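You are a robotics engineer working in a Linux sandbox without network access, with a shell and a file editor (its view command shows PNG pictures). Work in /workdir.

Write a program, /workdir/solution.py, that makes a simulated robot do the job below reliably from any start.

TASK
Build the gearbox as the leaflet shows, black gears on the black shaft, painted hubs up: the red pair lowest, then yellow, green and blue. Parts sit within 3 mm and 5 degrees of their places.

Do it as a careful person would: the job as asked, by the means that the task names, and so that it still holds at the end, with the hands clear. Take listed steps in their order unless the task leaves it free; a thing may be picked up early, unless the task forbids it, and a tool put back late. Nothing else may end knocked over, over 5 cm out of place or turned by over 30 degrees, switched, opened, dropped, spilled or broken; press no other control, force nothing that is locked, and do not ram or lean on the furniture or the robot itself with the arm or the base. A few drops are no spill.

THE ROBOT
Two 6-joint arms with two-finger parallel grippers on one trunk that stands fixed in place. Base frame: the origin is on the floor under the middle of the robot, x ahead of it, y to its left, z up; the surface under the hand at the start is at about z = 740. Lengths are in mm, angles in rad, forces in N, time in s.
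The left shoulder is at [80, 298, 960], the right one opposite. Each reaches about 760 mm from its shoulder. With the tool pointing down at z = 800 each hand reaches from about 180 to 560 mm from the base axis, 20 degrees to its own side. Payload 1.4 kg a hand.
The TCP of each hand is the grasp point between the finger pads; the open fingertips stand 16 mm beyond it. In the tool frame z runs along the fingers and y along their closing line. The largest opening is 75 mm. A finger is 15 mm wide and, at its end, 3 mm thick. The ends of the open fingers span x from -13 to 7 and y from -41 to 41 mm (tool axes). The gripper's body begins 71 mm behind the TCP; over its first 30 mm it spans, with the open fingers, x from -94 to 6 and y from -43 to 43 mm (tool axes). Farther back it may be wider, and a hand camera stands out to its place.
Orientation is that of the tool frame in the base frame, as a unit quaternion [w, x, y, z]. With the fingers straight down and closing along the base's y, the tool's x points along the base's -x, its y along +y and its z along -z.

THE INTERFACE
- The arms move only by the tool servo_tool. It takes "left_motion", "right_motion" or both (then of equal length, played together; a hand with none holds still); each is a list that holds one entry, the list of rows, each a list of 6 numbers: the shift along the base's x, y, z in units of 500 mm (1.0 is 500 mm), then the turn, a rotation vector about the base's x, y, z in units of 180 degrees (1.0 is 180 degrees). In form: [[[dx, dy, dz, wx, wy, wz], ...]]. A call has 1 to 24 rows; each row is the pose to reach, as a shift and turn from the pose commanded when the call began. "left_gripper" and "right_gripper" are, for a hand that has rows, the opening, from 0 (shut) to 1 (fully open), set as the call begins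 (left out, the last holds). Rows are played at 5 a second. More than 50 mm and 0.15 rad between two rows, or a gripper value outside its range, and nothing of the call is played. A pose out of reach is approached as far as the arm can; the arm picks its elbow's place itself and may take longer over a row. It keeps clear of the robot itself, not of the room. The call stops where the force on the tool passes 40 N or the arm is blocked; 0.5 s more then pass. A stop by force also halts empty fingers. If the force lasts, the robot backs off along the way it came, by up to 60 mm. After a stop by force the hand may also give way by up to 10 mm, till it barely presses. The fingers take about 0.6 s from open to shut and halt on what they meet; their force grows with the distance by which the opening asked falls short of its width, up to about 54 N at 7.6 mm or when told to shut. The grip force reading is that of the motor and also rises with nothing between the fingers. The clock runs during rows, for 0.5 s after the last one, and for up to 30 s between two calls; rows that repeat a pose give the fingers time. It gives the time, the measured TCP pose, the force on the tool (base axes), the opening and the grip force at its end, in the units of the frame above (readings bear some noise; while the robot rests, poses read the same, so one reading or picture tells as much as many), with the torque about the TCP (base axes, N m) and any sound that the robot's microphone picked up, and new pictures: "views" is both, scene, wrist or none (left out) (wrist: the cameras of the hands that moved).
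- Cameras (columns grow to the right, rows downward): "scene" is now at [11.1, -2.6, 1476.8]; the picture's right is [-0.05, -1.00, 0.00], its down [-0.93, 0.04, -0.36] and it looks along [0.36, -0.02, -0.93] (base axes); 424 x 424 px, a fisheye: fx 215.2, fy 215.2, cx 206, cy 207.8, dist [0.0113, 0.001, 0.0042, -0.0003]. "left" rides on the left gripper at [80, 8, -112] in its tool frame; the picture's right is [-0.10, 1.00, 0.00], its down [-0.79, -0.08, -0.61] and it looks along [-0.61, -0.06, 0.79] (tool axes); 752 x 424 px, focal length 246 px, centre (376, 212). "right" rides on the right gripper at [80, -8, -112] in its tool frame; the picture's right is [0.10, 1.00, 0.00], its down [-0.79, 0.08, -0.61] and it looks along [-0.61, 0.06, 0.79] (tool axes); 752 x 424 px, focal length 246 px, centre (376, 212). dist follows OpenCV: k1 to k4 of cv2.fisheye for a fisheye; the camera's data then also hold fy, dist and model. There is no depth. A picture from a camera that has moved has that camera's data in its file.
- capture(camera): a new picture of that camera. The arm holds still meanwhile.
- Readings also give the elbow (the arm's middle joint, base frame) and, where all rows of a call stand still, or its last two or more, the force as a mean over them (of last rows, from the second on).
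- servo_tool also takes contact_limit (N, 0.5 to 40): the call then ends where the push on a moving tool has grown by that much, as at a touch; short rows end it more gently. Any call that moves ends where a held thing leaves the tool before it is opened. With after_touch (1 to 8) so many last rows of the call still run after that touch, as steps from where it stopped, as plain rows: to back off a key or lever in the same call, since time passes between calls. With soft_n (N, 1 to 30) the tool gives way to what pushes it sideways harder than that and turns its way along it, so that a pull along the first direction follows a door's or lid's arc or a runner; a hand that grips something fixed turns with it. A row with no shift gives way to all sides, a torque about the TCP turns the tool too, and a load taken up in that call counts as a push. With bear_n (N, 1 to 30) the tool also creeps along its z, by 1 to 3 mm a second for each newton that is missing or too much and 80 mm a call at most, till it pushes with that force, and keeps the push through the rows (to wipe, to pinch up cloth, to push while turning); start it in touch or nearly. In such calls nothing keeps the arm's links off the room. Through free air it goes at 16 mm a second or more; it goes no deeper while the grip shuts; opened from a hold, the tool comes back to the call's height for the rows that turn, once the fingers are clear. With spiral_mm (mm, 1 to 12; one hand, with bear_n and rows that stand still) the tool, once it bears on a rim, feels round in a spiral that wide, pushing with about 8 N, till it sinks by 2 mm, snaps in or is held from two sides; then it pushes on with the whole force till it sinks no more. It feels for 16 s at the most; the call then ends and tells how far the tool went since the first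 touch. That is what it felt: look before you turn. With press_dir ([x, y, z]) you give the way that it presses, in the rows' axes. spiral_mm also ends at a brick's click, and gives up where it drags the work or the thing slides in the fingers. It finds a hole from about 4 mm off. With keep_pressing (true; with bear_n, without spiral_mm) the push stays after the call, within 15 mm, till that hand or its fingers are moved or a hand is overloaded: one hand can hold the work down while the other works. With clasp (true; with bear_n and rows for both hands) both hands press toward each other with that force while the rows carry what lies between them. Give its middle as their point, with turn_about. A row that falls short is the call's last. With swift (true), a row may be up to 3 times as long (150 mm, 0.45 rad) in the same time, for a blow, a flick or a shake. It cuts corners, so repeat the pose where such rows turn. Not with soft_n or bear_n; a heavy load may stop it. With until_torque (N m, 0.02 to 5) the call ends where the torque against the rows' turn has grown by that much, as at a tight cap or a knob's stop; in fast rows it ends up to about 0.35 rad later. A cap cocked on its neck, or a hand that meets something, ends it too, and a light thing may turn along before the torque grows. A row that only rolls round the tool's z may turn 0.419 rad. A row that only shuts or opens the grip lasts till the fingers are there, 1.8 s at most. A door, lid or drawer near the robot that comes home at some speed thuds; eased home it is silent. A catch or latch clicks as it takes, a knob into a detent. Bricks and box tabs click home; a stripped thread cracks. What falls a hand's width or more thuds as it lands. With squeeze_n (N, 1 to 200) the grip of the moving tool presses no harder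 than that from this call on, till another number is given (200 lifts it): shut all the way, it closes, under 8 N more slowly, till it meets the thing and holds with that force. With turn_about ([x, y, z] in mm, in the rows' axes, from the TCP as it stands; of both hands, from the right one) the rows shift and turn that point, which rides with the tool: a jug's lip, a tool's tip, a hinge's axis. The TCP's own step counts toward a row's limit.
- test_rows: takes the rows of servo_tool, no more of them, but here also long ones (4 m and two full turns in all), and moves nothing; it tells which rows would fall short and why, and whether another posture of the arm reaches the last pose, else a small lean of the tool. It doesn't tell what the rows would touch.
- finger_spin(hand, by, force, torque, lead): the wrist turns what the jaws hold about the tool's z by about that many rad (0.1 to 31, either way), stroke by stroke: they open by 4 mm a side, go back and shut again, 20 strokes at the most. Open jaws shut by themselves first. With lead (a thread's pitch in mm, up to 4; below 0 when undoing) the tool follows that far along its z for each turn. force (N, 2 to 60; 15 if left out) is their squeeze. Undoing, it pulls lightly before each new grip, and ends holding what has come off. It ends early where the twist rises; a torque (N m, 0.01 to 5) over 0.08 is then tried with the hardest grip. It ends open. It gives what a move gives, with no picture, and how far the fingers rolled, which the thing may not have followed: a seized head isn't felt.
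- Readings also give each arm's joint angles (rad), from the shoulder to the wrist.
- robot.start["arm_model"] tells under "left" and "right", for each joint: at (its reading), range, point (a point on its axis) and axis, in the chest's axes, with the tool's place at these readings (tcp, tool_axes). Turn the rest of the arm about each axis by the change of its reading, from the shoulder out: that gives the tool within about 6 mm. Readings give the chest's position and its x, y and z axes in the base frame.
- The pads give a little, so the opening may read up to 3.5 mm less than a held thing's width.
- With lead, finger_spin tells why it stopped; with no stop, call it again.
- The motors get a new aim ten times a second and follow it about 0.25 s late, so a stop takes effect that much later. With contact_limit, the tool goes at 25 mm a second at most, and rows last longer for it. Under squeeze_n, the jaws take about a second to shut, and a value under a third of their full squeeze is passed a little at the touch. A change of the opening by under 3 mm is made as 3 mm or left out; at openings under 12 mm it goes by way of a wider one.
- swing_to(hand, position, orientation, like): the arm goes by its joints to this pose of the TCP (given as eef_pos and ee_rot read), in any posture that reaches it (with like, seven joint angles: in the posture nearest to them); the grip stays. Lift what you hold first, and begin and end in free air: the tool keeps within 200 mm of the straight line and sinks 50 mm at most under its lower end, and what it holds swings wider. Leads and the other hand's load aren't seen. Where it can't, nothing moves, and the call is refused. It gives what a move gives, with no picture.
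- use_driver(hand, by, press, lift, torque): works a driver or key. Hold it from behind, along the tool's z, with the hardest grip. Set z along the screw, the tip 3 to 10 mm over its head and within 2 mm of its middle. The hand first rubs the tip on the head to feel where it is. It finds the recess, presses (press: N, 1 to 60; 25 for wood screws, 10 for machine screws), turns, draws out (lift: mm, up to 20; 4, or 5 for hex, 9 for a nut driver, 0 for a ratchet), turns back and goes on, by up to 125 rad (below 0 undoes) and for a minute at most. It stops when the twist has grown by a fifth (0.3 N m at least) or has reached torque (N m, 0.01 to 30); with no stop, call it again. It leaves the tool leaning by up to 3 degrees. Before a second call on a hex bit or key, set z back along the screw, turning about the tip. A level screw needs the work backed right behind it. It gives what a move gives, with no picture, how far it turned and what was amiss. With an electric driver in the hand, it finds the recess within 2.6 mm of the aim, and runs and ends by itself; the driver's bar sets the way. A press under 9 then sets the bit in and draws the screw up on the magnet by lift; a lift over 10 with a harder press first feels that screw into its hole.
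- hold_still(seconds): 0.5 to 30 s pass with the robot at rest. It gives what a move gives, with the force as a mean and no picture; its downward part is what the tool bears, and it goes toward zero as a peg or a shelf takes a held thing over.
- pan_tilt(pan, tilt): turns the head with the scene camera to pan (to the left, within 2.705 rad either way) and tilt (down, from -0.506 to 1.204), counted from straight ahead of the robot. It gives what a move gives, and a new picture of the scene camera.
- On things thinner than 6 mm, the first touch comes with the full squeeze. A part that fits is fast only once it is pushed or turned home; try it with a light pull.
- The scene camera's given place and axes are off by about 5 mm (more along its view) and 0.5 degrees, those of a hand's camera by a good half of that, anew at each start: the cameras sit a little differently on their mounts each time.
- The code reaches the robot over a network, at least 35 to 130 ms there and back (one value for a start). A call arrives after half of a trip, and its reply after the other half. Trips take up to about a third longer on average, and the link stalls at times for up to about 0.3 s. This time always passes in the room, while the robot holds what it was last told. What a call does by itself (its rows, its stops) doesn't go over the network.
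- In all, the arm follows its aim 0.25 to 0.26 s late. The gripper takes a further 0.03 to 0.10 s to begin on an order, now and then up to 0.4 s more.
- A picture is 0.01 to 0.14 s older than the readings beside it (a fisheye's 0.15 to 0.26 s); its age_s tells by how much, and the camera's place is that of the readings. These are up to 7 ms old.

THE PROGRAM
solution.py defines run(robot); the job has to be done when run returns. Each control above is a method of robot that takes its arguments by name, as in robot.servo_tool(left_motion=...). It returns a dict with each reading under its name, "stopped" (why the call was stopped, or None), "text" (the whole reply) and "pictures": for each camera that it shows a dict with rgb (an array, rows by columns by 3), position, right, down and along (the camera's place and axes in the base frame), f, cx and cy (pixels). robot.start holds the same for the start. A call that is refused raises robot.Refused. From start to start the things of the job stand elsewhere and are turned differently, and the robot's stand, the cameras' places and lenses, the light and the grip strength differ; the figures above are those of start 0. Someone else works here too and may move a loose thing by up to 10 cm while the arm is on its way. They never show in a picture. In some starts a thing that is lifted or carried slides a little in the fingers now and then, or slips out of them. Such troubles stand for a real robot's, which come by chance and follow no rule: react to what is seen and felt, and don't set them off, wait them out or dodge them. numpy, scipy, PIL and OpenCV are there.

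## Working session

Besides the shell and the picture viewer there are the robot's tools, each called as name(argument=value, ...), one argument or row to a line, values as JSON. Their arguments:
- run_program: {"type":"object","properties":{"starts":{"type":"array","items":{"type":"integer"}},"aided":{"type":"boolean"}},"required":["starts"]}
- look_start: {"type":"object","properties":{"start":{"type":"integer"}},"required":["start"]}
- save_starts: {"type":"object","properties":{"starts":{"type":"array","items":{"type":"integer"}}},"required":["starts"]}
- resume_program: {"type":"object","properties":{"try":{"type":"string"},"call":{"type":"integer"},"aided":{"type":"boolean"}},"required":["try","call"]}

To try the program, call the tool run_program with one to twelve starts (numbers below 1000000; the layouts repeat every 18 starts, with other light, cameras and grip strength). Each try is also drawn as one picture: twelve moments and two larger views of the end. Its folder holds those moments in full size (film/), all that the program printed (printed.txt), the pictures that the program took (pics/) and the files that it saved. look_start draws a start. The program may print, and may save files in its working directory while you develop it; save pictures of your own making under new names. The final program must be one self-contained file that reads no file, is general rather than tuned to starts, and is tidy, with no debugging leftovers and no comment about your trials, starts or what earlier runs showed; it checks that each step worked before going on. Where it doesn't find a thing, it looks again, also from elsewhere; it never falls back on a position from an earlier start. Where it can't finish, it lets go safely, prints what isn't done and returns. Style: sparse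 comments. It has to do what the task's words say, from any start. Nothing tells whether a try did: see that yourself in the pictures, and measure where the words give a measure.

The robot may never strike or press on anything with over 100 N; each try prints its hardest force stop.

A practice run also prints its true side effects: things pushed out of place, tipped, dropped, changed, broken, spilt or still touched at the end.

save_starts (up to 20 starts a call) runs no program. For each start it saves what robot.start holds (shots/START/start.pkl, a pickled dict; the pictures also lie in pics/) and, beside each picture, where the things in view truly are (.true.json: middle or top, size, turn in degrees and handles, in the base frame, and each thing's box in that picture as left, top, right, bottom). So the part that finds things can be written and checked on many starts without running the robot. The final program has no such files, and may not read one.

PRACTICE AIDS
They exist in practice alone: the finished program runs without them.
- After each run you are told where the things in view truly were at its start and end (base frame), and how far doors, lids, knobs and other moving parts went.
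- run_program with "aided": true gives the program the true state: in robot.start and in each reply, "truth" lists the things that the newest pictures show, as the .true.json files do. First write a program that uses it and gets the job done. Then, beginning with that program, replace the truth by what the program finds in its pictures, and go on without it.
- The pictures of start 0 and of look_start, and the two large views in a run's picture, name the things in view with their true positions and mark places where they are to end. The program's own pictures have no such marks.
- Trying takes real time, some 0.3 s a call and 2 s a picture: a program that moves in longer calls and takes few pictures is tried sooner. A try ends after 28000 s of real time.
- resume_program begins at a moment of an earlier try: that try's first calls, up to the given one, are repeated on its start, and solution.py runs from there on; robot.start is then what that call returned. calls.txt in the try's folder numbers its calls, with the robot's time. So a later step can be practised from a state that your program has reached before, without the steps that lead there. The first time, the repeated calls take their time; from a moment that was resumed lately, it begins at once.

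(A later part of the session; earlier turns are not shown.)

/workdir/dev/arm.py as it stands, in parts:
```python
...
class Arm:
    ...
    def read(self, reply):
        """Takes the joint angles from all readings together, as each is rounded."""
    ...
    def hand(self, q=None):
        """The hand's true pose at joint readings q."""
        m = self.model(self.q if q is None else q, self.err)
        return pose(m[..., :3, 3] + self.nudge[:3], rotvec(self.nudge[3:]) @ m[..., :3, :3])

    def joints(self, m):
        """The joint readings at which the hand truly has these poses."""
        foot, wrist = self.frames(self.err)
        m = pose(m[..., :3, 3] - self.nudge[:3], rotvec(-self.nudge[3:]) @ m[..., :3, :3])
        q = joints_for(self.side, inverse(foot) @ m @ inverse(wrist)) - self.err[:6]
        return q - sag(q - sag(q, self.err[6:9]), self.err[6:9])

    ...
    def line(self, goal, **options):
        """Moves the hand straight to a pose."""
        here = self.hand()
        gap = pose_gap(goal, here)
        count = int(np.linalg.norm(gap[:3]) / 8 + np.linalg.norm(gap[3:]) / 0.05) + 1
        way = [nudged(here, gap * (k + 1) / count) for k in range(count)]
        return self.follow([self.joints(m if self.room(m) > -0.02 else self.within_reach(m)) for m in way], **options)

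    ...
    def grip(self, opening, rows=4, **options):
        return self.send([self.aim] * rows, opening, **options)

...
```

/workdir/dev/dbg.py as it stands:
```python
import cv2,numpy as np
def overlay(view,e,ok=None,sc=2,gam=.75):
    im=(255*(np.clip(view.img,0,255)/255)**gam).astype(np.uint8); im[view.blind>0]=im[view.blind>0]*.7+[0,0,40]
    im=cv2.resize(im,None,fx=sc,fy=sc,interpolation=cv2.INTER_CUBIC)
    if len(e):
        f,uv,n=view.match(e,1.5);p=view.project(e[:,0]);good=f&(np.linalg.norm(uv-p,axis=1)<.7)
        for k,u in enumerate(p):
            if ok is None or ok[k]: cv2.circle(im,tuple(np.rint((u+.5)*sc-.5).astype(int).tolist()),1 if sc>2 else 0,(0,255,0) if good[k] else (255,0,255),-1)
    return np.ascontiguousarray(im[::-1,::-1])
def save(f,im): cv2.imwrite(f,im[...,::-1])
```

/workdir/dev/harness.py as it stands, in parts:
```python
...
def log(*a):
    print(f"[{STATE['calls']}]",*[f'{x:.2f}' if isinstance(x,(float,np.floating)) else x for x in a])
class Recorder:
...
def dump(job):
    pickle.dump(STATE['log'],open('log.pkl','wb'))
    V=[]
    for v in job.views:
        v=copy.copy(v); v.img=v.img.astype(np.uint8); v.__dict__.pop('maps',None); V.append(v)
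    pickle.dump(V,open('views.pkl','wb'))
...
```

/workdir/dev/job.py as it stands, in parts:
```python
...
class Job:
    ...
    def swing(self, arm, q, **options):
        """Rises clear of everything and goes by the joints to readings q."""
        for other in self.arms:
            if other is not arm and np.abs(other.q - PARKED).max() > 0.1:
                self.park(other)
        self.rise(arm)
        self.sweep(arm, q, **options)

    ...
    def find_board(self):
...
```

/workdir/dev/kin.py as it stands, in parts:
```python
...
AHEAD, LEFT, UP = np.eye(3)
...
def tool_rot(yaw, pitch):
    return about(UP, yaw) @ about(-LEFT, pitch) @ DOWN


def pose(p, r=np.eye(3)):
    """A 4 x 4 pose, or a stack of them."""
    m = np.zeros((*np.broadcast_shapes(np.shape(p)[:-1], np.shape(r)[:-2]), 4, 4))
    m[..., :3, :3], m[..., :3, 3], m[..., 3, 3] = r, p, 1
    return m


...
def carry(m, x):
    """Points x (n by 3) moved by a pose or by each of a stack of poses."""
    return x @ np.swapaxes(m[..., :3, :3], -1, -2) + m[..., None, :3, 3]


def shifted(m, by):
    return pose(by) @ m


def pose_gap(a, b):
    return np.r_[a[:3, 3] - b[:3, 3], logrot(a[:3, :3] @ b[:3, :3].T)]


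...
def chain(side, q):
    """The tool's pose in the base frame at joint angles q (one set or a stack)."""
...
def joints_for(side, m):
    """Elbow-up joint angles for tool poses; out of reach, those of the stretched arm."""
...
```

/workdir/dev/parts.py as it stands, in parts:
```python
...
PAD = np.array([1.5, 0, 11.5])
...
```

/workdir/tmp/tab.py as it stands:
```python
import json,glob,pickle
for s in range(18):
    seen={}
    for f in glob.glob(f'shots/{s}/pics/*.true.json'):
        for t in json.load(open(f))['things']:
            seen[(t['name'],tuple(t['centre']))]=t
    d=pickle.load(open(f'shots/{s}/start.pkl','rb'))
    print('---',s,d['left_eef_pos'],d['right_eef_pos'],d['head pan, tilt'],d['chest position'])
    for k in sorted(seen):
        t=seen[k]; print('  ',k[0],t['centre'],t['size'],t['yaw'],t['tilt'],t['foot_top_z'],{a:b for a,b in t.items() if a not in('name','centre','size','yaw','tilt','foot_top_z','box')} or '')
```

```bash
cd /workdir && python3 tmp/tab.py | cut -c1-260; cat tmp/v.py; cat tmp/ov.py; ls runs/012_start0 | head -30; cat runs/012_start0/printed.txt | cut -c1-200 | head -120
```

```text
--- 0 [291.9, 266.4, 978.8] [296.2, -399.8, 977.5] [-0.045, 1.201] [-0.1, -0.1, 960.1]
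   ball bearing [348.0, -16.0, 759.0] [35.0, 35.0, 11.0] -30.0 0 [754.0, 765.0] 
   ball bearing [348.0, 295.0, 759.0] [35.0, 35.0, 11.0] 147.0 0 [754.0, 765.0] 
   dowel pin [506.0, 290.0, 765.0] [8.0, 8.0, 22.0] 117.0 0 [754.0, 776.0] 
   dowel pin [656.0, -164.0, 765.0] [8.0, 8.0, 22.0] -122.0 0 [754.0, 776.0] 
   large black gear [353.0, 234.0, 760.0] [35.0, 35.0, 13.0] -56.0 0 [754.0, 767.0] 
   large silver gear [570.0, -304.0, 760.0] [52.0, 52.0, 13.0] 147.0 0 [754.0, 767.0] 
   largest black gear [377.0, 127.0, 760.0] [40.0, 40.0, 13.0] -127.0 0 [754.0, 767.0] 
   largest silver gear [457.0, -227.0, 760.0] [58.0, 58.0, 13.0] 23.0 0 [754.0, 767.0] 
   main shaft [624.0, 210.0, 804.0] [15.0, 15.0, 100.0] -90.0 0 [754.0, 854.0] 
   output shaft [624.0, -90.0, 801.0] [15.0, 15.0, 94.0] -90.0 0 [754.0, 848.0] 
   small black gear [589.0, 381.0, 760.0] [31.0, 31.0, 13.0] 66.0 0 [754.0, 767.0] 
   small silver gear [554.0, -109.0, 760.0] [47.0, 47.0, 13.0] -110.0 0 [754.0, 767.0] 
   smallest black gear [457.0, 327.0, 760.0] [25.0, 25.0, 13.0] -16.0 0 [754.0, 767.0] 
   smallest silver gear [400.0, -94.0, 760.0] [43.0, 43.0, 13.0] -107.0 0 [754.0, 767.0] 
   thrust washer [624.0, -165.0, 763.0] [26.0, 26.0, 2.0] -90.0 0 [762.0, 764.0] 
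   thrust washer [624.0, 285.0, 763.0] [26.0, 26.0, 2.0] -90.0 0 [762.0, 764.0] 
--- 1 [314.4, 112.2, 979.4] [247.9, -471.8, 977.9] [-0.438, 1.201] [0.1, 0.0, 959.9]
   ball bearing [375.0, -168.0, 759.0] [35.0, 35.0, 11.0] 155.0 0 [754.0, 765.0] 
   ball bearing [384.0, -34.0, 759.0] [35.0, 35.0, 11.0] -76.0 0 [754.0, 765.0] 
   dowel pin [325.0, -338.0, 751.0] [8.0, 8.0, 22.0] -61.0 0 [740.0, 762.0] 
   dowel pin [484.0, 145.0, 765.0] [8.0, 8.0, 22.0] -2.0 0 [754.0, 776.0] 
   large black gear [586.0, 281.0, 760.0] [35.0, 35.0, 13.0] -38.0 0 [754.0, 767.0] 
   large silver gear [345.0, -395.0, 760.0] [52.0, 52.0, 13.0] 36.0 0 [754.0, 767.0] 
   largest black gear [354.0, 47.0, 760.0] [40.0, 40.0, 13.0] -36.0 0 [754.0, 767.0] 
   largest silver gear [506.0, -414.0, 760.0] [58.0, 58.0, 13.0] 102.0 0 [754.0, 767.0] 
   main shaft [624.0, 60.0, 804.0] [15.0, 15.0, 100.0] -90.0 0 [754.0, 854.0] 
   output shaft [624.0, -240.0, 801.0] [15.0, 15.0, 94.0] -90.0 0 [754.0, 848.0] 
   small black gear [448.0, 50.0, 760.0] [31.0, 31.0, 13.0] 76.0 0 [754.0, 767.0] 
   small silver gear [681.0, -432.0, 756.0] [47.0, 47.0, 13.0] -70.0 25 [737.0, 774.0] 
   smallest black gear [431.0, 342.0, 752.0] [25.0, 25.0, 13.0] 178.0 90 [735.0, 769.0] 
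   smallest silver gear [327.0, -243.0, 755.0] [43.0, 43.0, 13.0] 15.0 27 [738.0, 773.0] 
   thrust washer [624.0, -315.0, 763.0] [26.0, 26.0, 2.0] -90.0 0 [762.0, 764.0] 
   thrust washer [624.0, 135.0, 763.0] [26.0, 26.0, 2.0] -90.0 0 [762.0, 764.0] 
--- 2 [294.3, 158.0, 978.8] [272.8, -441.8, 1017.4] [0.192, 0.693] [0.1, 0.2, 960.0]
   ball bearing [372.0, -113.0, 759.0] [35.0, 35.0, 11.0] -179.0 0 [754.0, 765.0] 
   ball bearing [411.0, 108.0, 759.0] [35.0, 35.0, 11.0] 87.0 0 [754.0, 765.0] 
   dowel pin [422.0, 68.0, 765.0] [8.0, 8.0, 22.0] 73.0 0 [754.0, 776.0] 
   dowel pin [577.0, -262.0, 765.0] [8.0, 8.0, 22.0] 51.0 0 [754.0, 776.0] 
   large black gear [638.0, 344.0, 760.0] [35.0, 35.0, 13.0] 171.0 0 [754.0, 767.0] 
   large silver gear [658.0, -303.0, 760.0] [52.0, 52.0, 13.0] 166.0 0 [754.0, 767.0] 
   largest black gear [450.0, 443.0, 755.0] [40.0, 40.0, 13.0] -118.0 27 [737.0, 773.0] 
   largest silver gear [357.0, -312.0, 760.0] [58.0, 58.0, 13.0] 166.0 0 [754.0, 767.0] 
   main shaft [624.0, 160.0, 804.0] [15.0, 15.0, 100.0] -90.0 0 [754.0, 854.0] 
   output shaft [624.0, -140.0, 801.0] [15.0, 15.0, 94.0] -90.0 0 [754.0, 848.0] 
   small black gear [424.0, 175.0, 760.0] [31.0, 31.0, 13.0] -111.0 0 [754.0, 767.0] 
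   small silver gear [537.0, -378.0, 760.0] [47.0, 47.0, 13.0] -99.0 0 [754.0, 767.0] 
   smallest black gear [350.0, 216.0, 760.0] [25.0, 25.0, 13.0] 173.0 0 [754.0, 767.0] 
   smallest silver gear [390.0, -34.0, 760.0] [43.0, 43.0, 13.0] -20.0 0 [754.0, 767.0] 
   thrust washer [624.0, -215.0, 763.0] [26.0, 26.0, 2.0] -90.0 0 [762.0, 764.0] 
   thrust washer [624.0, 235.0, 763.0] [26.0, 26.0, 2.0] -90.0 0 [762.0, 764.0] 
--- 3 [243.4, 481.5, 977.9] [274.8, -439.1, 977.4] [0.288, 0.969] [0.2, 0.1, 960.0]
   ball bearing [505.0, -291.0, 759.0] [35.0, 35.0, 11.0] 168.0 0 [754.0, 765.0] 
   ball bearing [515.0, 299.0, 759.0] [35.0, 35.0, 11.0] -179.0 0 [754.0, 765.0] 
   dowel pin [529.0, 250.0, 765.0] [8.0, 8.0, 22.0] -44.0 0 [754.0, 776.0] 
   end plate [459.0, 411.0, 770.0] [174.0, 82.0, 14.0] 0.0 0 [763.0, 777.0] 
   large black gear [347.0, 125.0, 760.0] [35.0, 35.0, 13.0] -72.0 0 [754.0, 767.0] 
   large silver gear [517.0, -144.0, 760.0] [52.0, 52.0, 13.0] 173.0 0 [754.0, 767.0] 
   largest black gear [406.0, 140.0, 760.0] [40.0, 40.0, 13.0] 91.0 0 [754.0, 767.0] 
   largest silver gear [391.0, -40.0, 760.0] [58.0, 58.0, 13.0] 51.0 0 [754.0, 767.0] 
   main shaft [624.0, 210.0, 804.0] [15.0, 15.0, 100.0] -90.0 0 [754.0, 854.0] 
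   output shaft [624.0, -90.0, 801.0] [15.0, 15.0, 94.0] -90.0 0 [754.0, 848.0] 
   shift drum [391.0, -228.0, 799.0] [28.0, 28.0, 91.0] -23.0 0 [754.0, 845.0] 
   small black gear [582.0, 229.0, 760.0] [31.0, 31.0, 13.0] 73.0 0 [754.0, 767.0] 
   small silver gear [326.0, -148.0, 755.0] [47.0, 47.0, 13.0] 171.0 25 [738.0, 773.0] 
   smallest black gear [306.0, 303.0, 746.0] [25.0, 25.0, 13.0] 93.0 180 [740.0, 753.0] 
   smallest silver gear [628.0, -229.0, 760.0] [43.0, 43.0, 13.0] 2.0 0 [754.0, 767.0] 
   thrust washer [624.0, 285.0, 763.0] [26.0, 26.0, 2.0] -90.0 0 [762.0, 764.0] 
--- 4 [230.5, 491.5, 977.7] [281.5, -424.5, 977.8] [-0.318, 0.833] [-0.1, -0.2, 959.8]
   ball bearing [382.0, -4.0, 755.0] [35.0, 35.0, 11.0] -179.0 40 [739.0, 770.0] 
   ball bearing [520.0, 231.0, 759.0] [35.0, 35.0, 11.0] -176.0 0 [754.0, 765.0] 
   dowel pin [407.0, 211.0, 765.0] [8.0, 8.0, 22.0] -169.0 0 [754.0, 776.0] 
   dowel pin [454.0, 19.0, 765.0] [8.0, 8.0, 22.0] 35.0 0 [754.0, 776.0] 
   end plate [509.0, 361.0, 770.0] [174.0, 82.0, 14.0] 0.0 0 [763.0, 777.0] 
   large black gear [544.0, 167.0, 760.0] [35.0, 35.0, 13.0] 47.0 0 [754.0, 767.0] 
   large silver gear [384.0, -242.0, 759.0] [52.0, 52.0, 13.0] -26.0 32 [735.0, 782.0] 
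   largest black gear [410.0, 96.0, 760.0] [40.0, 40.0, 13.0] -117.0 0 [754.0, 767.0] 
   largest silver gear [524.0, -339.0, 760.0] [58.0, 58.0, 13.0] -42.0 0 [754.0, 767.0] 
   main shaft [674.0, 160.0, 804.0] [15.0, 15.0, 100.0] -90.0 0 [754.0, 854.0] 
   output shaft [674.0, -140.0, 801.0] [15.0, 15.0, 94.0] -90.0 0 [754.0, 848.0] 
   shift drum [460.0, -188.0, 799.0] [28.0, 28.0, 91.0] 44.0 0 [754.0, 845.0] 
   small black gear [709.0, 372.0, 760.0] [31.0, 31.0, 13.0] 76.0 0 [754.0, 767.0] 
   small silver gear [624.0, -296.0, 760.0] [47.0, 47.0, 13.0] 60.0 0 [754.0, 767.0] 
   smallest black gear [437.0, 278.0, 760.0] [25.0, 25.0, 13.0] 83.0 0 [754.0, 767.0] 
   smallest silver gear [734.0, -351.0, 754.0] [43.0, 43.0, 13.0] 105.0 24 [738.0, 771.0] 
--- 5 [273.9, 442.6, 977.2] [300.7, -145.5, 979.0] [0.407, 1.201] [0.1, 0.0, 960.0]
   ball bearing [463.0, 134.0, 759.0] [35.0, 35.0, 11.0] 35.0 0 [754.0, 765.0] 
   ball bearing [516.0, -388.0, 759.0] [35.0, 35.0, 11.0] 55.0 0 [754.0, 765.0] 
   dowel pin [390.0, 232.0, 765.0] [8.0, 8.0, 22.0] -126.0 0 [754.0, 776.0] 
   dowel pin [641.0, -55.0, 765.0] [8.0, 8.0, 22.0] 174.0 0 [754.0, 776.0] 
   end plate [459.0, 311.0, 770.0] [174.0, 82.0, 14.0] 0.0 0 [763.0, 777.0] 
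   gearbox board [504.0, -40.0, 758.0] [840.0, 330.0, 36.0] -90.0 0 [740.0, 776.0] 
   large black gear [534.0, 128.0, 760.0] [35.0, 35.0, 13.0] -102.0 0 [754.0, 767.0] 
   large silver gear [370.0, -357.0, 760.0] [52.0, 52.0, 13.0] -147.0 0 [754.0, 767.0] 
   largest black gear [343.0, 100.0, 760.0] [40.0, 40.0, 13.0] -42.0 0 [754.0, 767.0] 
   largest silver gear [342.0, -196.0, 760.0] [58.0, 58.0, 13.0] 18.0 0 [754.0, 767.0] 
   main shaft [624.0, 110.0, 804.0] [15.0, 15.0, 100.0] -90.0 0 [754.0, 854.0] 
   output shaft [624.0, -190.0, 801.0] [15.0, 15.0, 94.0] -90.0 0 [754.0, 848.0] 
   shift drum [526.0, -262.0, 799.0] [28.0, 28.0, 91.0] -74.0 0 [754.0, 845.0] 
   small black gear [331.0, 22.0, 755.0] [31.0, 31.0, 13.0] -35.0 45 [736.0, 774.0] 
   small silver gear [644.0, -422.0, 760.0] [47.0, 47.0, 13.0] -93.0 0 [754.0, 767.0] 
   smallest silver gear [334.0, -73.0, 758.0] [43.0, 43.0, 13.0] 153.0 39 [736.0, 781.0] 
--- 6 [342.2, 199.9, 979.0] [287.3, -418.0, 977.7] [0.421, 1.201] [0.0, -0.0, 959.9]
   ball bearing [482.0, -284.0, 759.0] [35.0, 35.0, 11.0] 64.0 0 [754.0, 765.0] 
   ball bearing [540.0, 303.0, 759.0] [35.0, 35.0, 11.0] -39.0 0 [754.0, 765.0] 
   dowel pin [420.0, 187.0, 765.0] [8.0, 8.0, 22.0] -110.0 0 [754.0, 776.0] 
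   large black gear [553.0, 216.0, 760.0] [35.0, 35.0, 13.0] -5.0 0 [754.0, 767.0] 
   large silver gear [384.0, 19.0, 760.0] [52.0, 52.0, 13.0] 68.0 0 [754.0, 767.0] 
   largest black gear [332.0, 261.0, 757.0] [40.0, 40.0, 13.0] -115.0 36 [735.0, 778.0] 
   largest silver gear [412.0, -110.0, 760.0] [58.0, 58.0, 13.0] -25.0 0 [754.0, 767.0] 
   main shaft [624.0, 210.0, 804.0] [15.0, 15.0, 100.0] -90.0 0 [754.0, 854.0] 
   output shaft [624.0, -90.0, 801.0] [15.0, 15.0, 94.0] -90.0 0 [754.0, 848.0] 
   shift drum [489.0, -107.0, 799.0] [28.0, 28.0, 91.0] -171.0 0 [754.0, 845.0] 
   small black gear [343.0, 185.0, 760.0] [31.0, 31.0, 13.0] -110.0 0 [754.0, 767.0] 
   small silver gear [594.0, -330.0, 760.0] [47.0, 47.0, 13.0] -69.0 0 [754.0, 767.0] 
   smallest black gear [589.0, 458.0, 760.0] [25.0, 25.0, 13.0] -124.0 0 [754.0, 767.0] 
   smallest silver gear [330.0, -218.0, 756.0] [43.0, 43.0, 13.0] -151.0 31 [736.0, 777.0] 
   thrust washer [624.0, -165.0, 763.0] [26.0, 26.0, 2.0] -90.0 0 [762.0, 764.0] 
   thrust washer [624.0, 285.0, 763.0] [26.0, 26.0, 2.0] -90.0 0 [762.0, 764.0] 
--- 7 [286.7, 174.7, 1014.7] [268.4, -446.8, 977.9] [0.354, 1.201] [0.1, -0.1, 960.2]
   ball bearing [451.0, 159.0, 759.0] [35.0, 35.0, 11.0] -22.0 0 [754.0, 765.0] 
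   ball bearing [463.0, -261.0, 759.0] [35.0, 35.0, 11.0] -93.0 0 [754.0, 765.0] 
   dowel pin [360.0, 244.0, 765.0] [8.0, 8.0, 22.0] 156.0 0 [754.0, 776.0] 
   dowel pin [425.0, -95.0, 765.0] [8.0, 8.0, 22.0] -162.0 0 [754.0, 776.0] 
   large black gear [569.0, 221.0, 760.0] [35.0, 35.0, 13.0] 52.0 0 [754.0, 767.0] 
   large silver gear [346.0, -280.0, 760.0] [52.0, 52.0, 13.0] 69.0 0 [754.0, 767.0] 
   largest black gear [386.0, 46.0, 760.0] [40.0, 40.0, 13.0] 61.0 0 [754.0, 767.0] 
   largest silver gear [447.0, -339.0, 760.0] [58.0, 58.0, 13.0] -81.0 0 [754.0, 767.0] 
   main shaft [624.0, 110.0, 804.0] [15.0, 15.0, 100.0] -90.0 0 [754.0, 854.0] 
   output shaft [624.0, -190.0, 801.0] [15.0, 15.0, 94.0] -90.0 0 [754.0, 848.0] 
   shift drum [576.0, -197.0, 799.0] [28.0, 28.0, 91.0] -151.0 0 [754.0, 845.0] 
   small black gear [576.0, 117.0, 760.0] [31.0, 31.0, 13.0] 64.0 0 [754.0, 767.0] 
   small silver gear [556.0, -389.0, 760.0] [47.0, 47.0, 13.0] -113.0 0 [754.0, 767.0] 
   smallest black gear [585.0, 312.0, 760.0] [25.0, 25.0, 13.0] -62.0 0 [754.0, 767.0] 
   smallest silver gear [424.0, -185.0, 760.0] [43.0, 43.0, 13.0] 119.0 0 [754.0, 767.0] 
   thrust washer [624.0, 185.0, 763.0] [26.0, 26.0, 2.0] -90.0 0 [762.0, 764.0] 
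--- 8 [292.7, 161.3, 1018.4] [277.9, -434.5, 976.4] [-0.257, 1.201] [-0.1, 0.0, 960.1]
   ball bearing [340.0, 139.0, 759.0] [35.0, 35.0, 11.0] -176.0 0 [754.0, 765.0] 
   ball bearing [410.0, -119.0, 759.0] [35.0, 35.0, 11.0] 154.0 0 [754.0, 765.0] 
   dowel pin [479.0, -94.0, 765.0] [8.0, 8.0, 22.0] -132.0 0 [754.0, 776.0] 
   dowel pin [491.0, 344.0, 765.0] [8.0, 8.0, 22.0] 63.0 0 [754.0, 776.0] 
   large black gear [652.0, 418.0, 760.0] [35.0, 35.0, 13.0] 66.0 0 [754.0, 767.0] 
   large silver gear [543.0, -152.0, 760.0] [52.0, 52.0, 13.0] 123.0 0 [754.0, 767.0] 
   largest black gear [476.0, 276.0, 760.0] [40.0, 40.0, 13.0] 17.0 0 [754.0, 767.0] 
   largest silver gear [443.0, -267.0, 760.0] [58.0, 58.0, 13.0] -28.0 0 [754.0, 767.0] 
   main shaft [624.0, 210.0, 804.0] [15.0, 15.0, 100.0] -90.0 0 [754.0, 854.0] 
   output shaft [624.0, -90.0, 801.0] [15.0, 15.0, 94.0] -90.0 0 [754.0, 848.0] 
   shift drum [573.0, -294.0, 799.0] [28.0, 28.0, 91.0] 147.0 0 [754.0, 845.0] 
   small black gear [500.0, 213.0, 760.0] [31.0, 31.0, 13.0] 93.0 0 [754.0, 767.0] 
   small silver gear [352.0, -197.0, 760.0] [47.0, 47.0, 13.0] -92.0 0 [754.0, 767.0] 
   smallest black gear [420.0, 164.0, 760.0] [25.0, 25.0, 13.0] -55.0 0 [754.0, 767.0] 
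   smallest silver gear [374.0, -15.0, 760.0] [43.0, 43.0, 13.0] -19.0 0 [754.0, 767.0] 
   thrust washer [624.0, 285.0, 763.0] [26.0, 26.0, 2.0] -90.0 0 [762.0, 764.0] 
--- 9 [307.1, 130.9, 979.2] [301.1, -145.3, 979.6] [-0.024, 0.66] [-0.0, 0.1, 960.0]
   ball bearing [395.0, -376.0, 759.0] [35.0, 35.0, 11.0] -1.0 0 [754.0, 765.0] 
   ball bearing [415.0, 136.0, 759.0] [35.0, 35.0, 11.0] 14.0 0 [754.0, 765.0] 
   dowel pin [400.0, -72.0, 765.0] [8.0, 8.0, 22.0] -159.0 0 [754.0, 776.0] 
   dowel pin [475.0, 139.0, 765.0] [8.0, 8.0, 22.0] -99.0 0 [754.0, 776.0] 
   large black gear [601.0, 293.0, 760.0] [35.0, 35.0, 13.0] -18.0 0 [754.0, 767.0] 
   large silver gear [402.0, -208.0, 760.0] [52.0, 52.0, 13.0] 168.0 0 [754.0, 767.0] 
   largest black gear [572.0, 217.0, 760.0] [40.0, 40.0, 13.0] 20.0 0 [754.0, 767.0] 
   largest silver gear [580.0, -434.0, 760.0] [58.0, 58.0, 13.0] -148.0 0 [754.0, 767.0] 
   main shaft [624.0, 110.0, 804.0] [15.0, 15.0, 100.0] -90.0 0 [754.0, 854.0] 
   output shaft [624.0, -190.0, 801.0] [15.0, 15.0, 94.0] -90.0 0 [754.0, 848.0] 
   small black gear [347.0, 28.0, 760.0] [31.0, 31.0, 13.0] -15.0 0 [754.0, 767.0] 
   small silver gear [564.0, -230.0, 760.0] [47.0, 47.0, 13.0] -138.0 0 [754.0, 767.0] 
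   smallest black gear [302.0, 192.0, 746.0] [25.0, 25.0, 13.0] 88.0 180 [740.0, 753.0] 
   smallest silver gear [659.0, -77.0, 760.0] [43.0, 43.0, 13.0] -7.0 0 [754.0, 767.0] 
   thrust washer [624.0, -265.0, 763.0] [26.0, 26.0, 2.0] -90.0 0 [762.0, 764.0] 
   thrust washer [624.0, 185.0, 763.0] [26.0, 26.0, 2.0] -90.0 0 [762.0, 764.0] 
--- 10 [293.7, 409.1, 978.5] [293.0, -265.3, 979.1] [-0.375, 1.185] [-0.1, -0.0, 960.1]
   ball bearing [343.0, -302.0, 759.0] [35.0, 35.0, 11.0] 134.0 0 [754.0, 765.0] 
   ball bearing [402.0, 126.0, 759.0] [35.0, 35.0, 11.0] 80.0 0 [754.0, 765.0] 
   dowel pin [552.0, -401.0, 765.0] [8.0, 8.0, 22.0] -172.0 0 [754.0, 776.0] 
   end plate [459.0, 211.0, 770.0] [174.0, 82.0, 14.0] 0.0 0 [763.0, 777.0] 
   large black gear [340.0, 36.0, 760.0] [35.0, 35.0, 13.0] 178.0 0 [754.0, 767.0] 
   large silver gear [496.0, -314.0, 760.0] [52.0, 52.0, 13.0] -141.0 0 [754.0, 767.0] 
   largest black gear [653.0, -55.0, 760.0] [40.0, 40.0, 13.0] 91.0 0 [754.0, 767.0] 
   largest silver gear [549.0, -538.0, 760.0] [58.0, 58.0, 13.0] 171.0 0 [754.0, 767.0] 
   main shaft [624.0, 10.0, 804.0] [15.0, 15.0, 100.0] -90.0 0 [754.0, 854.0] 
< truncated lines 181-229 >
...] [40.0, 40.0, 13.0] -66.0 37 [735.0, 778.0] 
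   largest silver gear [538.0, -432.0, 760.0] [58.0, 58.0, 13.0] 164.0 0 [754.0, 767.0] 
   main shaft [624.0, 60.0, 804.0] [15.0, 15.0, 100.0] -90.0 0 [754.0, 854.0] 
   output shaft [624.0, -240.0, 801.0] [15.0, 15.0, 94.0] -90.0 0 [754.0, 848.0] 
   shift drum [354.0, -337.0, 799.0] [28.0, 28.0, 91.0] -76.0 0 [754.0, 845.0] 
   small black gear [640.0, 216.0, 760.0] [31.0, 31.0, 13.0] -88.0 0 [754.0, 767.0] 
   small silver gear [531.0, -230.0, 760.0] [47.0, 47.0, 13.0] -176.0 0 [754.0, 767.0] 
   smallest black gear [572.0, 103.0, 760.0] [25.0, 25.0, 13.0] 10.0 0 [754.0, 767.0] 
   smallest silver gear [444.0, -323.0, 760.0] [43.0, 43.0, 13.0] 114.0 0 [754.0, 767.0] 
   thrust washer [624.0, -315.0, 763.0] [26.0, 26.0, 2.0] -90.0 0 [762.0, 764.0] 
--- 14 [240.2, 483.0, 978.2] [275.0, -435.1, 976.4] [-0.365, 1.201] [-0.0, 0.0, 960.1]
   ball bearing [352.0, -103.0, 759.0] [35.0, 35.0, 11.0] -33.0 0 [754.0, 765.0] 
   ball bearing [516.0, 281.0, 759.0] [35.0, 35.0, 11.0] -9.0 0 [754.0, 765.0] 
   dowel pin [386.0, -174.0, 765.0] [8.0, 8.0, 22.0] -144.0 0 [754.0, 776.0] 
   dowel pin [441.0, 174.0, 765.0] [8.0, 8.0, 22.0] -54.0 0 [754.0, 776.0] 
   end plate [459.0, 361.0, 770.0] [174.0, 82.0, 14.0] 0.0 0 [763.0, 777.0] 
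   large black gear [543.0, 207.0, 760.0] [35.0, 35.0, 13.0] -165.0 0 [754.0, 767.0] 
   large silver gear [351.0, -22.0, 760.0] [52.0, 52.0, 13.0] 171.0 0 [754.0, 767.0] 
   largest black gear [340.0, 129.0, 760.0] [40.0, 40.0, 13.0] 66.0 0 [754.0, 767.0] 
   largest silver gear [324.0, -197.0, 756.0] [58.0, 58.0, 13.0] 127.0 20 [736.0, 776.0] 
   main shaft [624.0, 160.0, 804.0] [15.0, 15.0, 100.0] -90.0 0 [754.0, 854.0] 
   output shaft [624.0, -140.0, 801.0] [15.0, 15.0, 94.0] -90.0 0 [754.0, 848.0] 
   shift drum [574.0, -329.0, 799.0] [28.0, 28.0, 91.0] 134.0 0 [754.0, 845.0] 
   small black gear [346.0, 216.0, 760.0] [31.0, 31.0, 13.0] 104.0 0 [754.0, 767.0] 
   small silver gear [479.0, -340.0, 760.0] [47.0, 47.0, 13.0] -155.0 0 [754.0, 767.0] 
   smallest black gear [394.0, 277.0, 760.0] [25.0, 25.0, 13.0] 120.0 0 [754.0, 767.0] 
   smallest silver gear [436.0, -265.0, 760.0] [43.0, 43.0, 13.0] -36.0 0 [754.0, 767.0] 
--- 15 [295.7, 158.4, 979.1] [275.2, -435.2, 977.0] [-0.342, 1.108] [0.1, 0.0, 960.0]
   ball bearing [362.0, -13.0, 759.0] [35.0, 35.0, 11.0] 121.0 0 [754.0, 765.0] 
   ball bearing [560.0, 248.0, 759.0] [35.0, 35.0, 11.0] -56.0 0 [754.0, 765.0] 
   dowel pin [392.0, 31.0, 765.0] [8.0, 8.0, 22.0] 103.0 0 [754.0, 776.0] 
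   dowel pin [434.0, 100.0, 765.0] [8.0, 8.0, 22.0] 78.0 0 [754.0, 776.0] 
   large black gear [374.0, 101.0, 760.0] [35.0, 35.0, 13.0] 51.0 0 [754.0, 767.0] 
   large silver gear [549.0, -155.0, 760.0] [52.0, 52.0, 13.0] -90.0 0 [754.0, 767.0] 
   largest black gear [433.0, 198.0, 760.0] [40.0, 40.0, 13.0] 1.0 0 [754.0, 767.0] 
   largest silver gear [425.0, -325.0, 760.0] [58.0, 58.0, 13.0] 137.0 0 [754.0, 767.0] 
   main shaft [624.0, 160.0, 804.0] [15.0, 15.0, 100.0] -90.0 0 [754.0, 854.0] 
   output shaft [624.0, -140.0, 801.0] [15.0, 15.0, 94.0] -90.0 0 [754.0, 848.0] 
   shift drum [527.0, -310.0, 799.0] [28.0, 28.0, 91.0] 165.0 0 [754.0, 845.0] 
   small black gear [331.0, 183.0, 755.0] [31.0, 31.0, 13.0] 93.0 45 [739.0, 771.0] 
   small silver gear [458.0, -199.0, 760.0] [47.0, 47.0, 13.0] -164.0 0 [754.0, 767.0] 
   smallest black gear [356.0, 280.0, 760.0] [25.0, 25.0, 13.0] 133.0 0 [754.0, 767.0] 
   smallest silver gear [346.0, -256.0, 760.0] [43.0, 43.0, 13.0] -169.0 0 [754.0, 767.0] 
   thrust washer [624.0, 235.0, 763.0] [26.0, 26.0, 2.0] -90.0 0 [762.0, 764.0] 
--- 16 [256.5, 467.5, 1011.6] [310.5, -125.7, 1007.2] [-0.061, 1.201] [-0.0, 0.1, 960.0]
   ball bearing [363.0, -138.0, 759.0] [35.0, 35.0, 11.0] -150.0 0 [754.0, 765.0] 
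   ball bearing [465.0, 181.0, 759.0] [35.0, 35.0, 11.0] -166.0 0 [754.0, 765.0] 
   dowel pin [543.0, -394.0, 765.0] [8.0, 8.0, 22.0] 111.0 0 [754.0, 776.0] 
   dowel pin [581.0, 280.0, 765.0] [8.0, 8.0, 22.0] 22.0 0 [754.0, 776.0] 
   end plate [459.0, 311.0, 770.0] [174.0, 82.0, 14.0] 0.0 0 [763.0, 777.0] 
   large black gear [386.0, 129.0, 760.0] [35.0, 35.0, 13.0] -28.0 0 [754.0, 767.0] 
   large silver gear [391.0, -51.0, 760.0] [52.0, 52.0, 13.0] -24.0 0 [754.0, 767.0] 
   largest black gear [548.0, 135.0, 760.0] [40.0, 40.0, 13.0] 41.0 0 [754.0, 767.0] 
   largest silver gear [528.0, -247.0, 760.0] [58.0, 58.0, 13.0] 64.0 0 [754.0, 767.0] 
   main shaft [624.0, 110.0, 804.0] [15.0, 15.0, 100.0] -90.0 0 [754.0, 854.0] 
   output shaft [624.0, -190.0, 801.0] [15.0, 15.0, 94.0] -90.0 0 [754.0, 848.0] 
   shift drum [675.0, -344.0, 785.0] [28.0, 28.0, 91.0] 73.0 0 [740.0, 831.0] 
   small black gear [538.0, 197.0, 760.0] [31.0, 31.0, 13.0] -141.0 0 [754.0, 767.0] 
   small silver gear [565.0, -344.0, 760.0] [47.0, 47.0, 13.0] 5.0 0 [754.0, 767.0] 
   smallest black gear [653.0, 295.0, 760.0] [25.0, 25.0, 13.0] -46.0 0 [754.0, 767.0] 
   smallest silver gear [420.0, -215.0, 760.0] [43.0, 43.0, 13.0] -11.0 0 [754.0, 767.0] 
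--- 17 [303.7, 143.5, 978.9] [273.8, -439.8, 977.3] [0.347, 1.201] [-0.0, -0.1, 960.1]
   ball bearing [355.0, 322.0, 759.0] [35.0, 35.0, 11.0] 3.0 0 [754.0, 765.0] 
   ball bearing [502.0, -314.0, 759.0] [35.0, 35.0, 11.0] -160.0 0 [754.0, 765.0] 
   dowel pin [392.0, 149.0, 765.0] [8.0, 8.0, 22.0] 117.0 0 [754.0, 776.0] 
   dowel pin [464.0, -181.0, 765.0] [8.0, 8.0, 22.0] -98.0 0 [754.0, 776.0] 
   large black gear [459.0, 330.0, 760.0] [35.0, 35.0, 13.0] 40.0 0 [754.0, 767.0] 
   large silver gear [350.0, 79.0, 760.0] [52.0, 52.0, 13.0] 14.0 0 [754.0, 767.0] 
   largest black gear [342.0, 181.0, 760.0] [40.0, 40.0, 13.0] 103.0 0 [754.0, 767.0] 
   largest silver gear [452.0, -239.0, 760.0] [58.0, 58.0, 13.0] 171.0 0 [754.0, 767.0] 
   main shaft [624.0, 210.0, 804.0] [15.0, 15.0, 100.0] -90.0 0 [754.0, 854.0] 
   output shaft [624.0, -90.0, 801.0] [15.0, 15.0, 94.0] -90.0 0 [754.0, 848.0] 
   shift drum [648.0, -294.0, 799.0] [28.0, 28.0, 91.0] -14.0 0 [754.0, 845.0] 
   small black gear [659.0, 381.0, 760.0] [31.0, 31.0, 13.0] 173.0 0 [754.0, 767.0] 
   small silver gear [579.0, -306.0, 760.0] [47.0, 47.0, 13.0] 82.0 0 [754.0, 767.0] 
   smallest black gear [535.0, 196.0, 760.0] [25.0, 25.0, 13.0] 84.0 0 [754.0, 767.0] 
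   smallest silver gear [356.0, -75.0, 760.0] [43.0, 43.0, 13.0] 143.0 0 [754.0, 767.0] 
   thrust washer [624.0, 285.0, 763.0] [26.0, 26.0, 2.0] -90.0 0 [762.0, 764.0] 
import sys
from PIL import Image
# usage: v.py out scale cols files...   (wrist pictures are rotated 180)
out,sc,cols=sys.argv[1],float(sys.argv[2]),int(sys.argv[3])
ims=[]
for f in sys.argv[4:]:
    crop=None
    if ':' in f: f,c=f.split(':'); crop=tuple(map(int,c.split(',')))
    im=Image.open(f).convert('RGB')
    if im.size==(752,424): im=im.rotate(180)
    if crop: im=im.crop(crop)
    ims.append(im.resize((int(im.width*sc),int(im.height*sc)),Image.LANCZOS))
w=max(i.width for i in ims);h=max(i.height for i in ims)
rows=(len(ims)+cols-1)//cols
o=Image.new('RGB',(w*cols,h*rows))
for k,i in enumerate(ims): o.paste(i,(k%cols*w,k//cols*h))
o.save(out)
import sys,pickle; sys.path.insert(0,'/workdir/dev')
from harness import *
from job import *
from dbg import *
run=sys.argv[1];V=pickle.load(open(f'runs/{run}/views.pkl','rb'));ims=[]
for k in sys.argv[3:]:
    v=V[int(k)];v.img=v.img.astype(np.float32);e=board_edges(v.eye)
    ims.append(overlay(v,e,v.shows(e[:,0])&~hidden(e[:,0],v.eye,fixture_solids())&~behind_housing(v,e[:,0]),sc=float(sys.argv[2])))
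save('tmp/a.png',np.vstack(ims))
calls.txt
cp_102.pkl
cp_17.pkl
cp_36.pkl
cp_57.pkl
cp_81.pkl
film
film.png
log.pkl
pics
printed.txt
solution.py
views.pkl
[6] mount 0.94 [  80.88   -6.59 -114.57]
[6] view 0 right share 0.93 [-4.78  7.98 -1.18] [-0.45 -1.4  -1.7 ]
[6] view 1 right share 0.89 [0.52 1.52 0.93] [-0.66  0.47 -0.07]
[7] view 2 right share 0.87 [ 0.97  0.02 -0.49] [ 0.04 -0.29 -0.33]
[8] view 3 right share 0.95 [-0.29  0.34 -1.76] [0.53 0.18 0.06]
[9] view 4 right share 0.92 [-0.49 -0.38 -0.83] [ 0.02 -0.06 -0.02]
[10] view 5 right share 0.83 [ 0.14 -0.47 -0.51] [-0.04  0.06 -0.08]
[13] mount 0.95 [  77.33    7.87 -111.46]
[13] view 6 left share 0.97 [3.64 5.32 0.96] [ 3.35  2.53 -0.34]
[13] view 7 left share 0.89 [1.06 0.05 0.57] [-0.08  0.49  0.03]
[14] view 8 left share 0.95 [ 2.56 -0.86 -1.8 ] [-0.1  -0.33  0.24]
[15] view 9 left share 0.94 [ 1.13 -0.63 -0.79] [-0.58 -0.1   0.02]
[16] view 10 left share 0.87 [ 0.2   1.16 -1.15] [-0.08 -0.08  0.25]
[17] view 11 left share 0.81 [-0.22  0.54 -0.46] [ 0.02 -0.03  0.03]
[17] 18
[17] checkpoint
[17] ===== ball bearing [-171.   235.     5.5]
[17] plan left ball bearing 0.00 0.43 pitch 0.00
[17] plan right ball bearing 0.38 inf pitch 45.00
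[18] view 12 left share 0.90 [-0.13  0.14  0.66] [-0.08 -0.03 -0.1 ]
[18] refit 0.77 [-171.34  235.57    5.45] [-0.34  0.57 -0.05]
[19] view 13 left share 0.85 [-0.73  0.27  0.68] [-0.02  0.05 -0.14]
[19] refit 0.79 [-171.35  235.82    5.38] [-0.01  0.26 -0.07]
[20]    settle [-0.4  -0.09 -4.17] 0.27 [ 0.02  1.18 -0.46  0.    0.    0.  ]
[21]    settle [-1.46 -0.15 -0.15] 0.53 [ 0.04 -0.09  0.24  0.    0.    0.  ]
[22]    settle [0.77 0.83 1.08] 0.80 [-0.18 -0.25  0.01  0.    0.    0.  ]
[23] settled 0.51 [ 0.48  0.19 -0.38]
[24] gripped 33.80 35.00 [-0.17  0.35 -0.23]
[25] place [0.39] [ 0.  21.  25.5] [ 31.03  57.22  59.67  59.29  88.78 -98.58]
[28] view 14 left share 0.65 [ 0.59  1.4  -0.49] [-0.08  0.1   0.14]
[28] in hand 0.83 [-0.    0.05  0.76] [-0.16 -1.23 -0.01]
[29]    settle [ 0.78 -0.7  -4.02] 0.18 [ 0.03  0.81 -0.61  0.    0.    0.  ]
[30]    settle [-0.67  0.    0.07] 0.22 [ 0.04 -0.1   0.16  0.    0.    0.  ]
[31]    settle [-2.47  1.28 -1.82] 0.27 [ 0.03 -0.08  0.57  0.    0.    0.  ]
[32] above 0.39 [ 0.3  20.76 31.92]
[33] entered None [-0.61 21.01 24.91] [0.9, -1.3, 0.5]
[34] down None [-0.62 21.05 24.  ] [-0.9, 0.2, 4.3]
[36] view 15 left share 0.74 [ 0.55 -0.31 -0.08] [0.06 0.12 0.05]
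[36] placed 0.79 [-0.23 21.25 23.48] [ 0.46 -0.05]
[36] checkpoint
[36] ===== ball bearing [-171.   -76.     5.5]
[36] plan left ball bearing 0.00 0.98 pitch 0.00
[36] plan right ball bearing 1.31 inf pitch -40.00
[38] view 16 left share 0.89 [ 0.11  0.81 -0.29] [0.19 0.07 0.04]
[38] refit 0.77 [-171.5   -76.      5.46] [-0.5   0.   -0.04]
[39] view 17 left share 0.86 [0.54 0.65 0.17] [ 0.09 -0.04  0.08]
[39] refit 0.78 [-171.55  -75.85    5.39] [-0.04  0.15 -0.07]
[40]    settle [-0.43 -0.82 -5.35] 0.27 [ 0.13  1.06 -0.62  0.    0.    0.  ]
[41] settled 0.63 [ 0.19 -0.02  0.99]
[42] gripped 33.40 35.00 [ 0.45 -0.57  0.87]
[43] place [1.07] [  0.  -21.   25.5] [ 25.16  61.52  51.16  63.51  88.38 105.22]
[46] view 18 left share 0.65 [-1.29  0.59  0.6 ] [0.12 0.14 0.12]
[46] in hand 0.80 [-1.15  0.08  0.33] [-0.13 -0.74 -0.  ]
[47]    settle [-0.74  0.36 -4.18] 0.20 [ 0.    0.56 -0.15  0.    0.    0.  ]
[48]    settle [-0.43  0.06 -1.17] 0.21 [0.02 0.13 0.   0.   0.   0.  ]
[49]    settle [-0.53  0.1  -1.16] 0.20 [0.02 0.12 0.04 0.   0.   0.  ]
[50]    settle [-0.22 -0.21  1.  ] 0.37 [ 0.03 -0.18  0.12  0.    0.    0.  ]
[51]    settle [ 0.23 -0.29  1.67] 0.39 [ 0.02 -0.23  0.06  0.    0.    0.  ]
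[52] above 0.84 [ -0.11 -20.77  30.67]
[53] entered None [  0.15 -21.31  30.16] [0.3, -0.1, 1.3]
[54] spiral [ -1.58 -21.66  22.77] [2.5, 2.0, 10.6] 2] 140.10
[55] down None [ -0.77 -21.41  23.15] [-3.2, 0.8, 9.5]
[57] view 19 left share 0.69 [-0.91  0.25  0.04] [0.06 0.06 0.13]
[57] placed 0.74 [  0.09 -21.15  24.04] [-0.3 -0.4]
[57] checkpoint
[57] ===== black shaft [105. 150.  50.]
[57] plan left black shaft 0.08 0.08 pitch 30.00
[59] view 20 left share 0.75 [-0.28 -0.4   0.18] [-0.06 -0.16 -0.02]
[59] refit 0.50 [105.84 149.95  49.99] [ 0.84 -0.05 -0.01]
[60] view 21 left share 0.76 [ 0.02  0.93 -0.39] [ 0.05 -0.08  0.14]
[60] refit 0.51 [105.4  149.74  49.97] [-0.45 -0.21 -0.02]
[61]    settle [-0.52 -0.9  -4.49] 0.79 [ 0.1   0.58 -0.16  0.    0.    0.  ]
[62]    settle [ 0.46 -0.78 -0.  ] 0.53 [ 0.07  0.1  -0.16  0.    0.    0.  ]
[63]    settle [ 0.5  -0.74  0.23] 0.57 [ 0.07  0.07 -0.15  0.    0.    0.  ]
[64]    settle [ 0.58 -0.69  0.42] 0.57 [ 0.06  0.05 -0.16  0.    0.    0.  ]
[65]    settle [ 0.75 -0.7   0.75] 0.56 [ 0.06  0.03 -0.19  0.    0.    0.  ]
[66] settled 0.25 [-0.07  0.35 -0.01]
[67] gripped 13.60 15.00 [-0.07  0.35 -0.34]
[68] place [0.08] [-0. 21. 12.] [26.36 35.54 88.2  22.21 91.4   6.51]
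[71] view 22 left share 0.85 [ 1.15 -0.01 -0.49] [-0.02  0.09  0.02]
[71] in hand 0.66 [ 0.43 -0.12  1.64] [ 0.02  1.97 -0.01]
[72]    settle [-0.36  0.92 -3.11] 0.44 [-0.07  0.42 -0.06  0.    0.    0.  ]
[73]    settle [-6.34  2.8  -2.65] 0.31 [ 0.05 -0.59  1.29  0.    0.    0.  ]
[74]    settle [-1.69  1.19  0.34] 0.59 [-0.04 -0.36  0.46  0.    0.    0.  ]
[75]    settle [-0.59 -0.79  0.83] 0.69 [ 0.11 -0.17  0.1   0.    0.    0.  ]
[76]    settle [-0.33 -0.02  0.73] 0.72 [ 0.02 -0.17  0.11  0.    0.    0.  ]
[77] above 0.53 [ 0.37 21.   35.86]
[78] entered None [ 0.44 20.43 29.66] [2.2, -0.4, -1.3]
[79] down None [ 0.82 21.08 11.43] [-0.9, 0.2, 7.4]
[81] view 23 left share 0.86 [ 0.52 -0.53 -0.27] [-0.06  0.04 -0.11]
[81] placed 0.48 [ 0.18 21.41 13.31] [ 0.18 -0.48]
[81] checkpoint
[81] ===== silver shaft [ 105. -150.   47.]
[81] plan left silver shaft 0.39 0.30 pitch 60.00
[81] plan right silver shaft 0.15 0.11 pitch 35.00
[83] view 24 right share 0.76 [-0.11  0.13 -0.18] [-0.07 -0.09  0.1 ]
[83] refit 0.86 [ 106.08 -149.91   46.94] [ 1.08  0.09 -0.06]
[84] view 25 right share 0.75 [-0.2   0.24  0.31] [ 0.02 -0.08  0.13]
[84] refit 0.82 [ 106.83 -149.64   46.87] [ 0.75  0.27 -0.07]
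[85]    settle [ 1.08  0.91 -3.64] 0.34 [ 0.05  0.76 -0.66  0.    0.    0.  ]
[86]    settle [ 1.05 -0.28 -1.32] 0.40 [-0.06  0.35 -0.37  0.    0.    0.  ]
[87] settled 0.52 [-0.25 -0.31  0.39]
[88] gripped 13.60 15.00 [ 0.05 -0.75 -1.16]
[89] place [0.11] [ -0. -21.  12.] [36.53 49.76 68.01 27.96 92.35  4.28]
[92] view 26 right share 0.83 [ 0.12 -0.4   0.01] [-0.    0.05  0.03]
[92] in hand 0.73 [ 1.62 -0.52  0.06] [ 0.43  2.6  -0.31]
[93]    settle [ 1.64  2.9  -1.38] 0.75 [ 0.13  0.68 -0.82  0.    0.    0.  ]
[94]    settle [-0.45  1.11 -1.87] 0.36 [ 0.12  0.32 -0.2   0.    0.    0.  ]
[95]    settle [-0.15  0.96 -1.59] 0.57 [ 0.09  0.31 -0.22  0.    0.    0.  ]
[96]    settle [-1.78 -0.63 -1.62] 0.52 [ 0.06 -0.04  0.32  0.    0.    0.  ]
[97]    settle [1.8  1.87 3.16] 0.95 [ 0.04 -0.08 -0.38  0.    0.    0.  ]
[98] above 2.33 [  1.   -19.1   37.99]
[99] entered None [  0.37 -21.09  30.48] [0.8, 0.2, -0.5]
[100] down None [  0.36 -20.11  13.09] [-2.2, -1.4, 9.7]
[102] view 27 right share 0.81 [-0.5   0.19 -0.92] [-0.08  0.1   0.11]
[102] placed 0.84 [ -0.13 -21.03  13.53] [0.62 0.61]
[102] checkpoint
                                                                                                                                                                                                        
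```

View /workdir/start0/pics/000_scene.png

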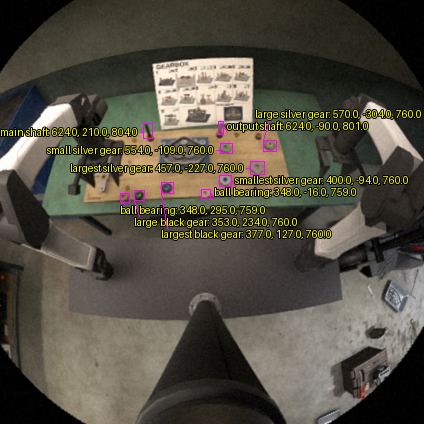

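```bash
cd /workdir && cat > solution.py <<'EOF'
import sys
sys.path.insert(0,'/workdir/dev')
from harness import *
from job import *
def run(robot):
    job=Job(Recorder(robot)); job.find_board()
    for arm in job.arms:
        for (x,y,pitch,yaw) in ((0,21,25,-.5),(-150,200,0,0),(0,21,0,1.2)):
            goal=pose([x,y*arm.side,150],tool_rot(yaw*arm.side,np.radians(pitch)))
            job.swing(arm,arm.joints(shifted(goal,UP*30)),rest=0)
            out=[]
            def miss(g): return (carry(g,PAD[None])-carry(arm.hand(),PAD[None]))[0]
            arm.line(goal,step=10); log(arm.name,x,y,pitch,'first',miss(goal),np.degrees(arm.joints(goal)-arm.q))
            for k in range(4):
                arm.line(shifted(goal,UP*12),rest=0,free=False)
                arm.line(goal,step=4); log('  again',miss(goal),np.degrees(arm.joints(goal)-arm.q))
            for d in (3,6,9):
                g=shifted(goal,-UP*d); arm.line(g,step=2,free=False); log('  on',d,miss(g),np.degrees(arm.joints(g)-arm.q))
            for d in (3,6):
                arm.line(shifted(goal,UP*12),rest=0,free=False)
                g=shifted(goal,-UP*d); arm.line(g,step=4,free=False); log('  through',d,miss(g),np.degrees(arm.joints(g)-arm.q))
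        m=chain(arm.side,arm.aim)
        log('lag before',np.degrees(arm.aim-arm.q))
        arm.grip(None,3,bear_n=5,press_dir=[0,0,-1]); log('after bear',pose_gap(chain(arm.side,arm.q),m)[:3],arm.reply['clock'])
        arm.aim=joints_for(arm.side,m)
        r=job.robot.swing_to(hand=arm.name,position=m[:3,3].tolist(),orientation=np.roll(Rot.from_matrix(m[:3,:3]).as_quat(),1).tolist(),like=np.insert(arm.aim,2,0).tolist())
        arm.read(r); log('lag after swing',np.degrees(arm.aim-arm.q),r['clock'],r['text'][:100],r['text'][-200:])
        for d in (20,0,20,0):
            arm.line(shifted(goal,UP*d),free=False); log('lag',np.degrees(arm.aim-arm.q))
    dump(job); print(' '*2000)
EOF
```

```text
(no output)
```

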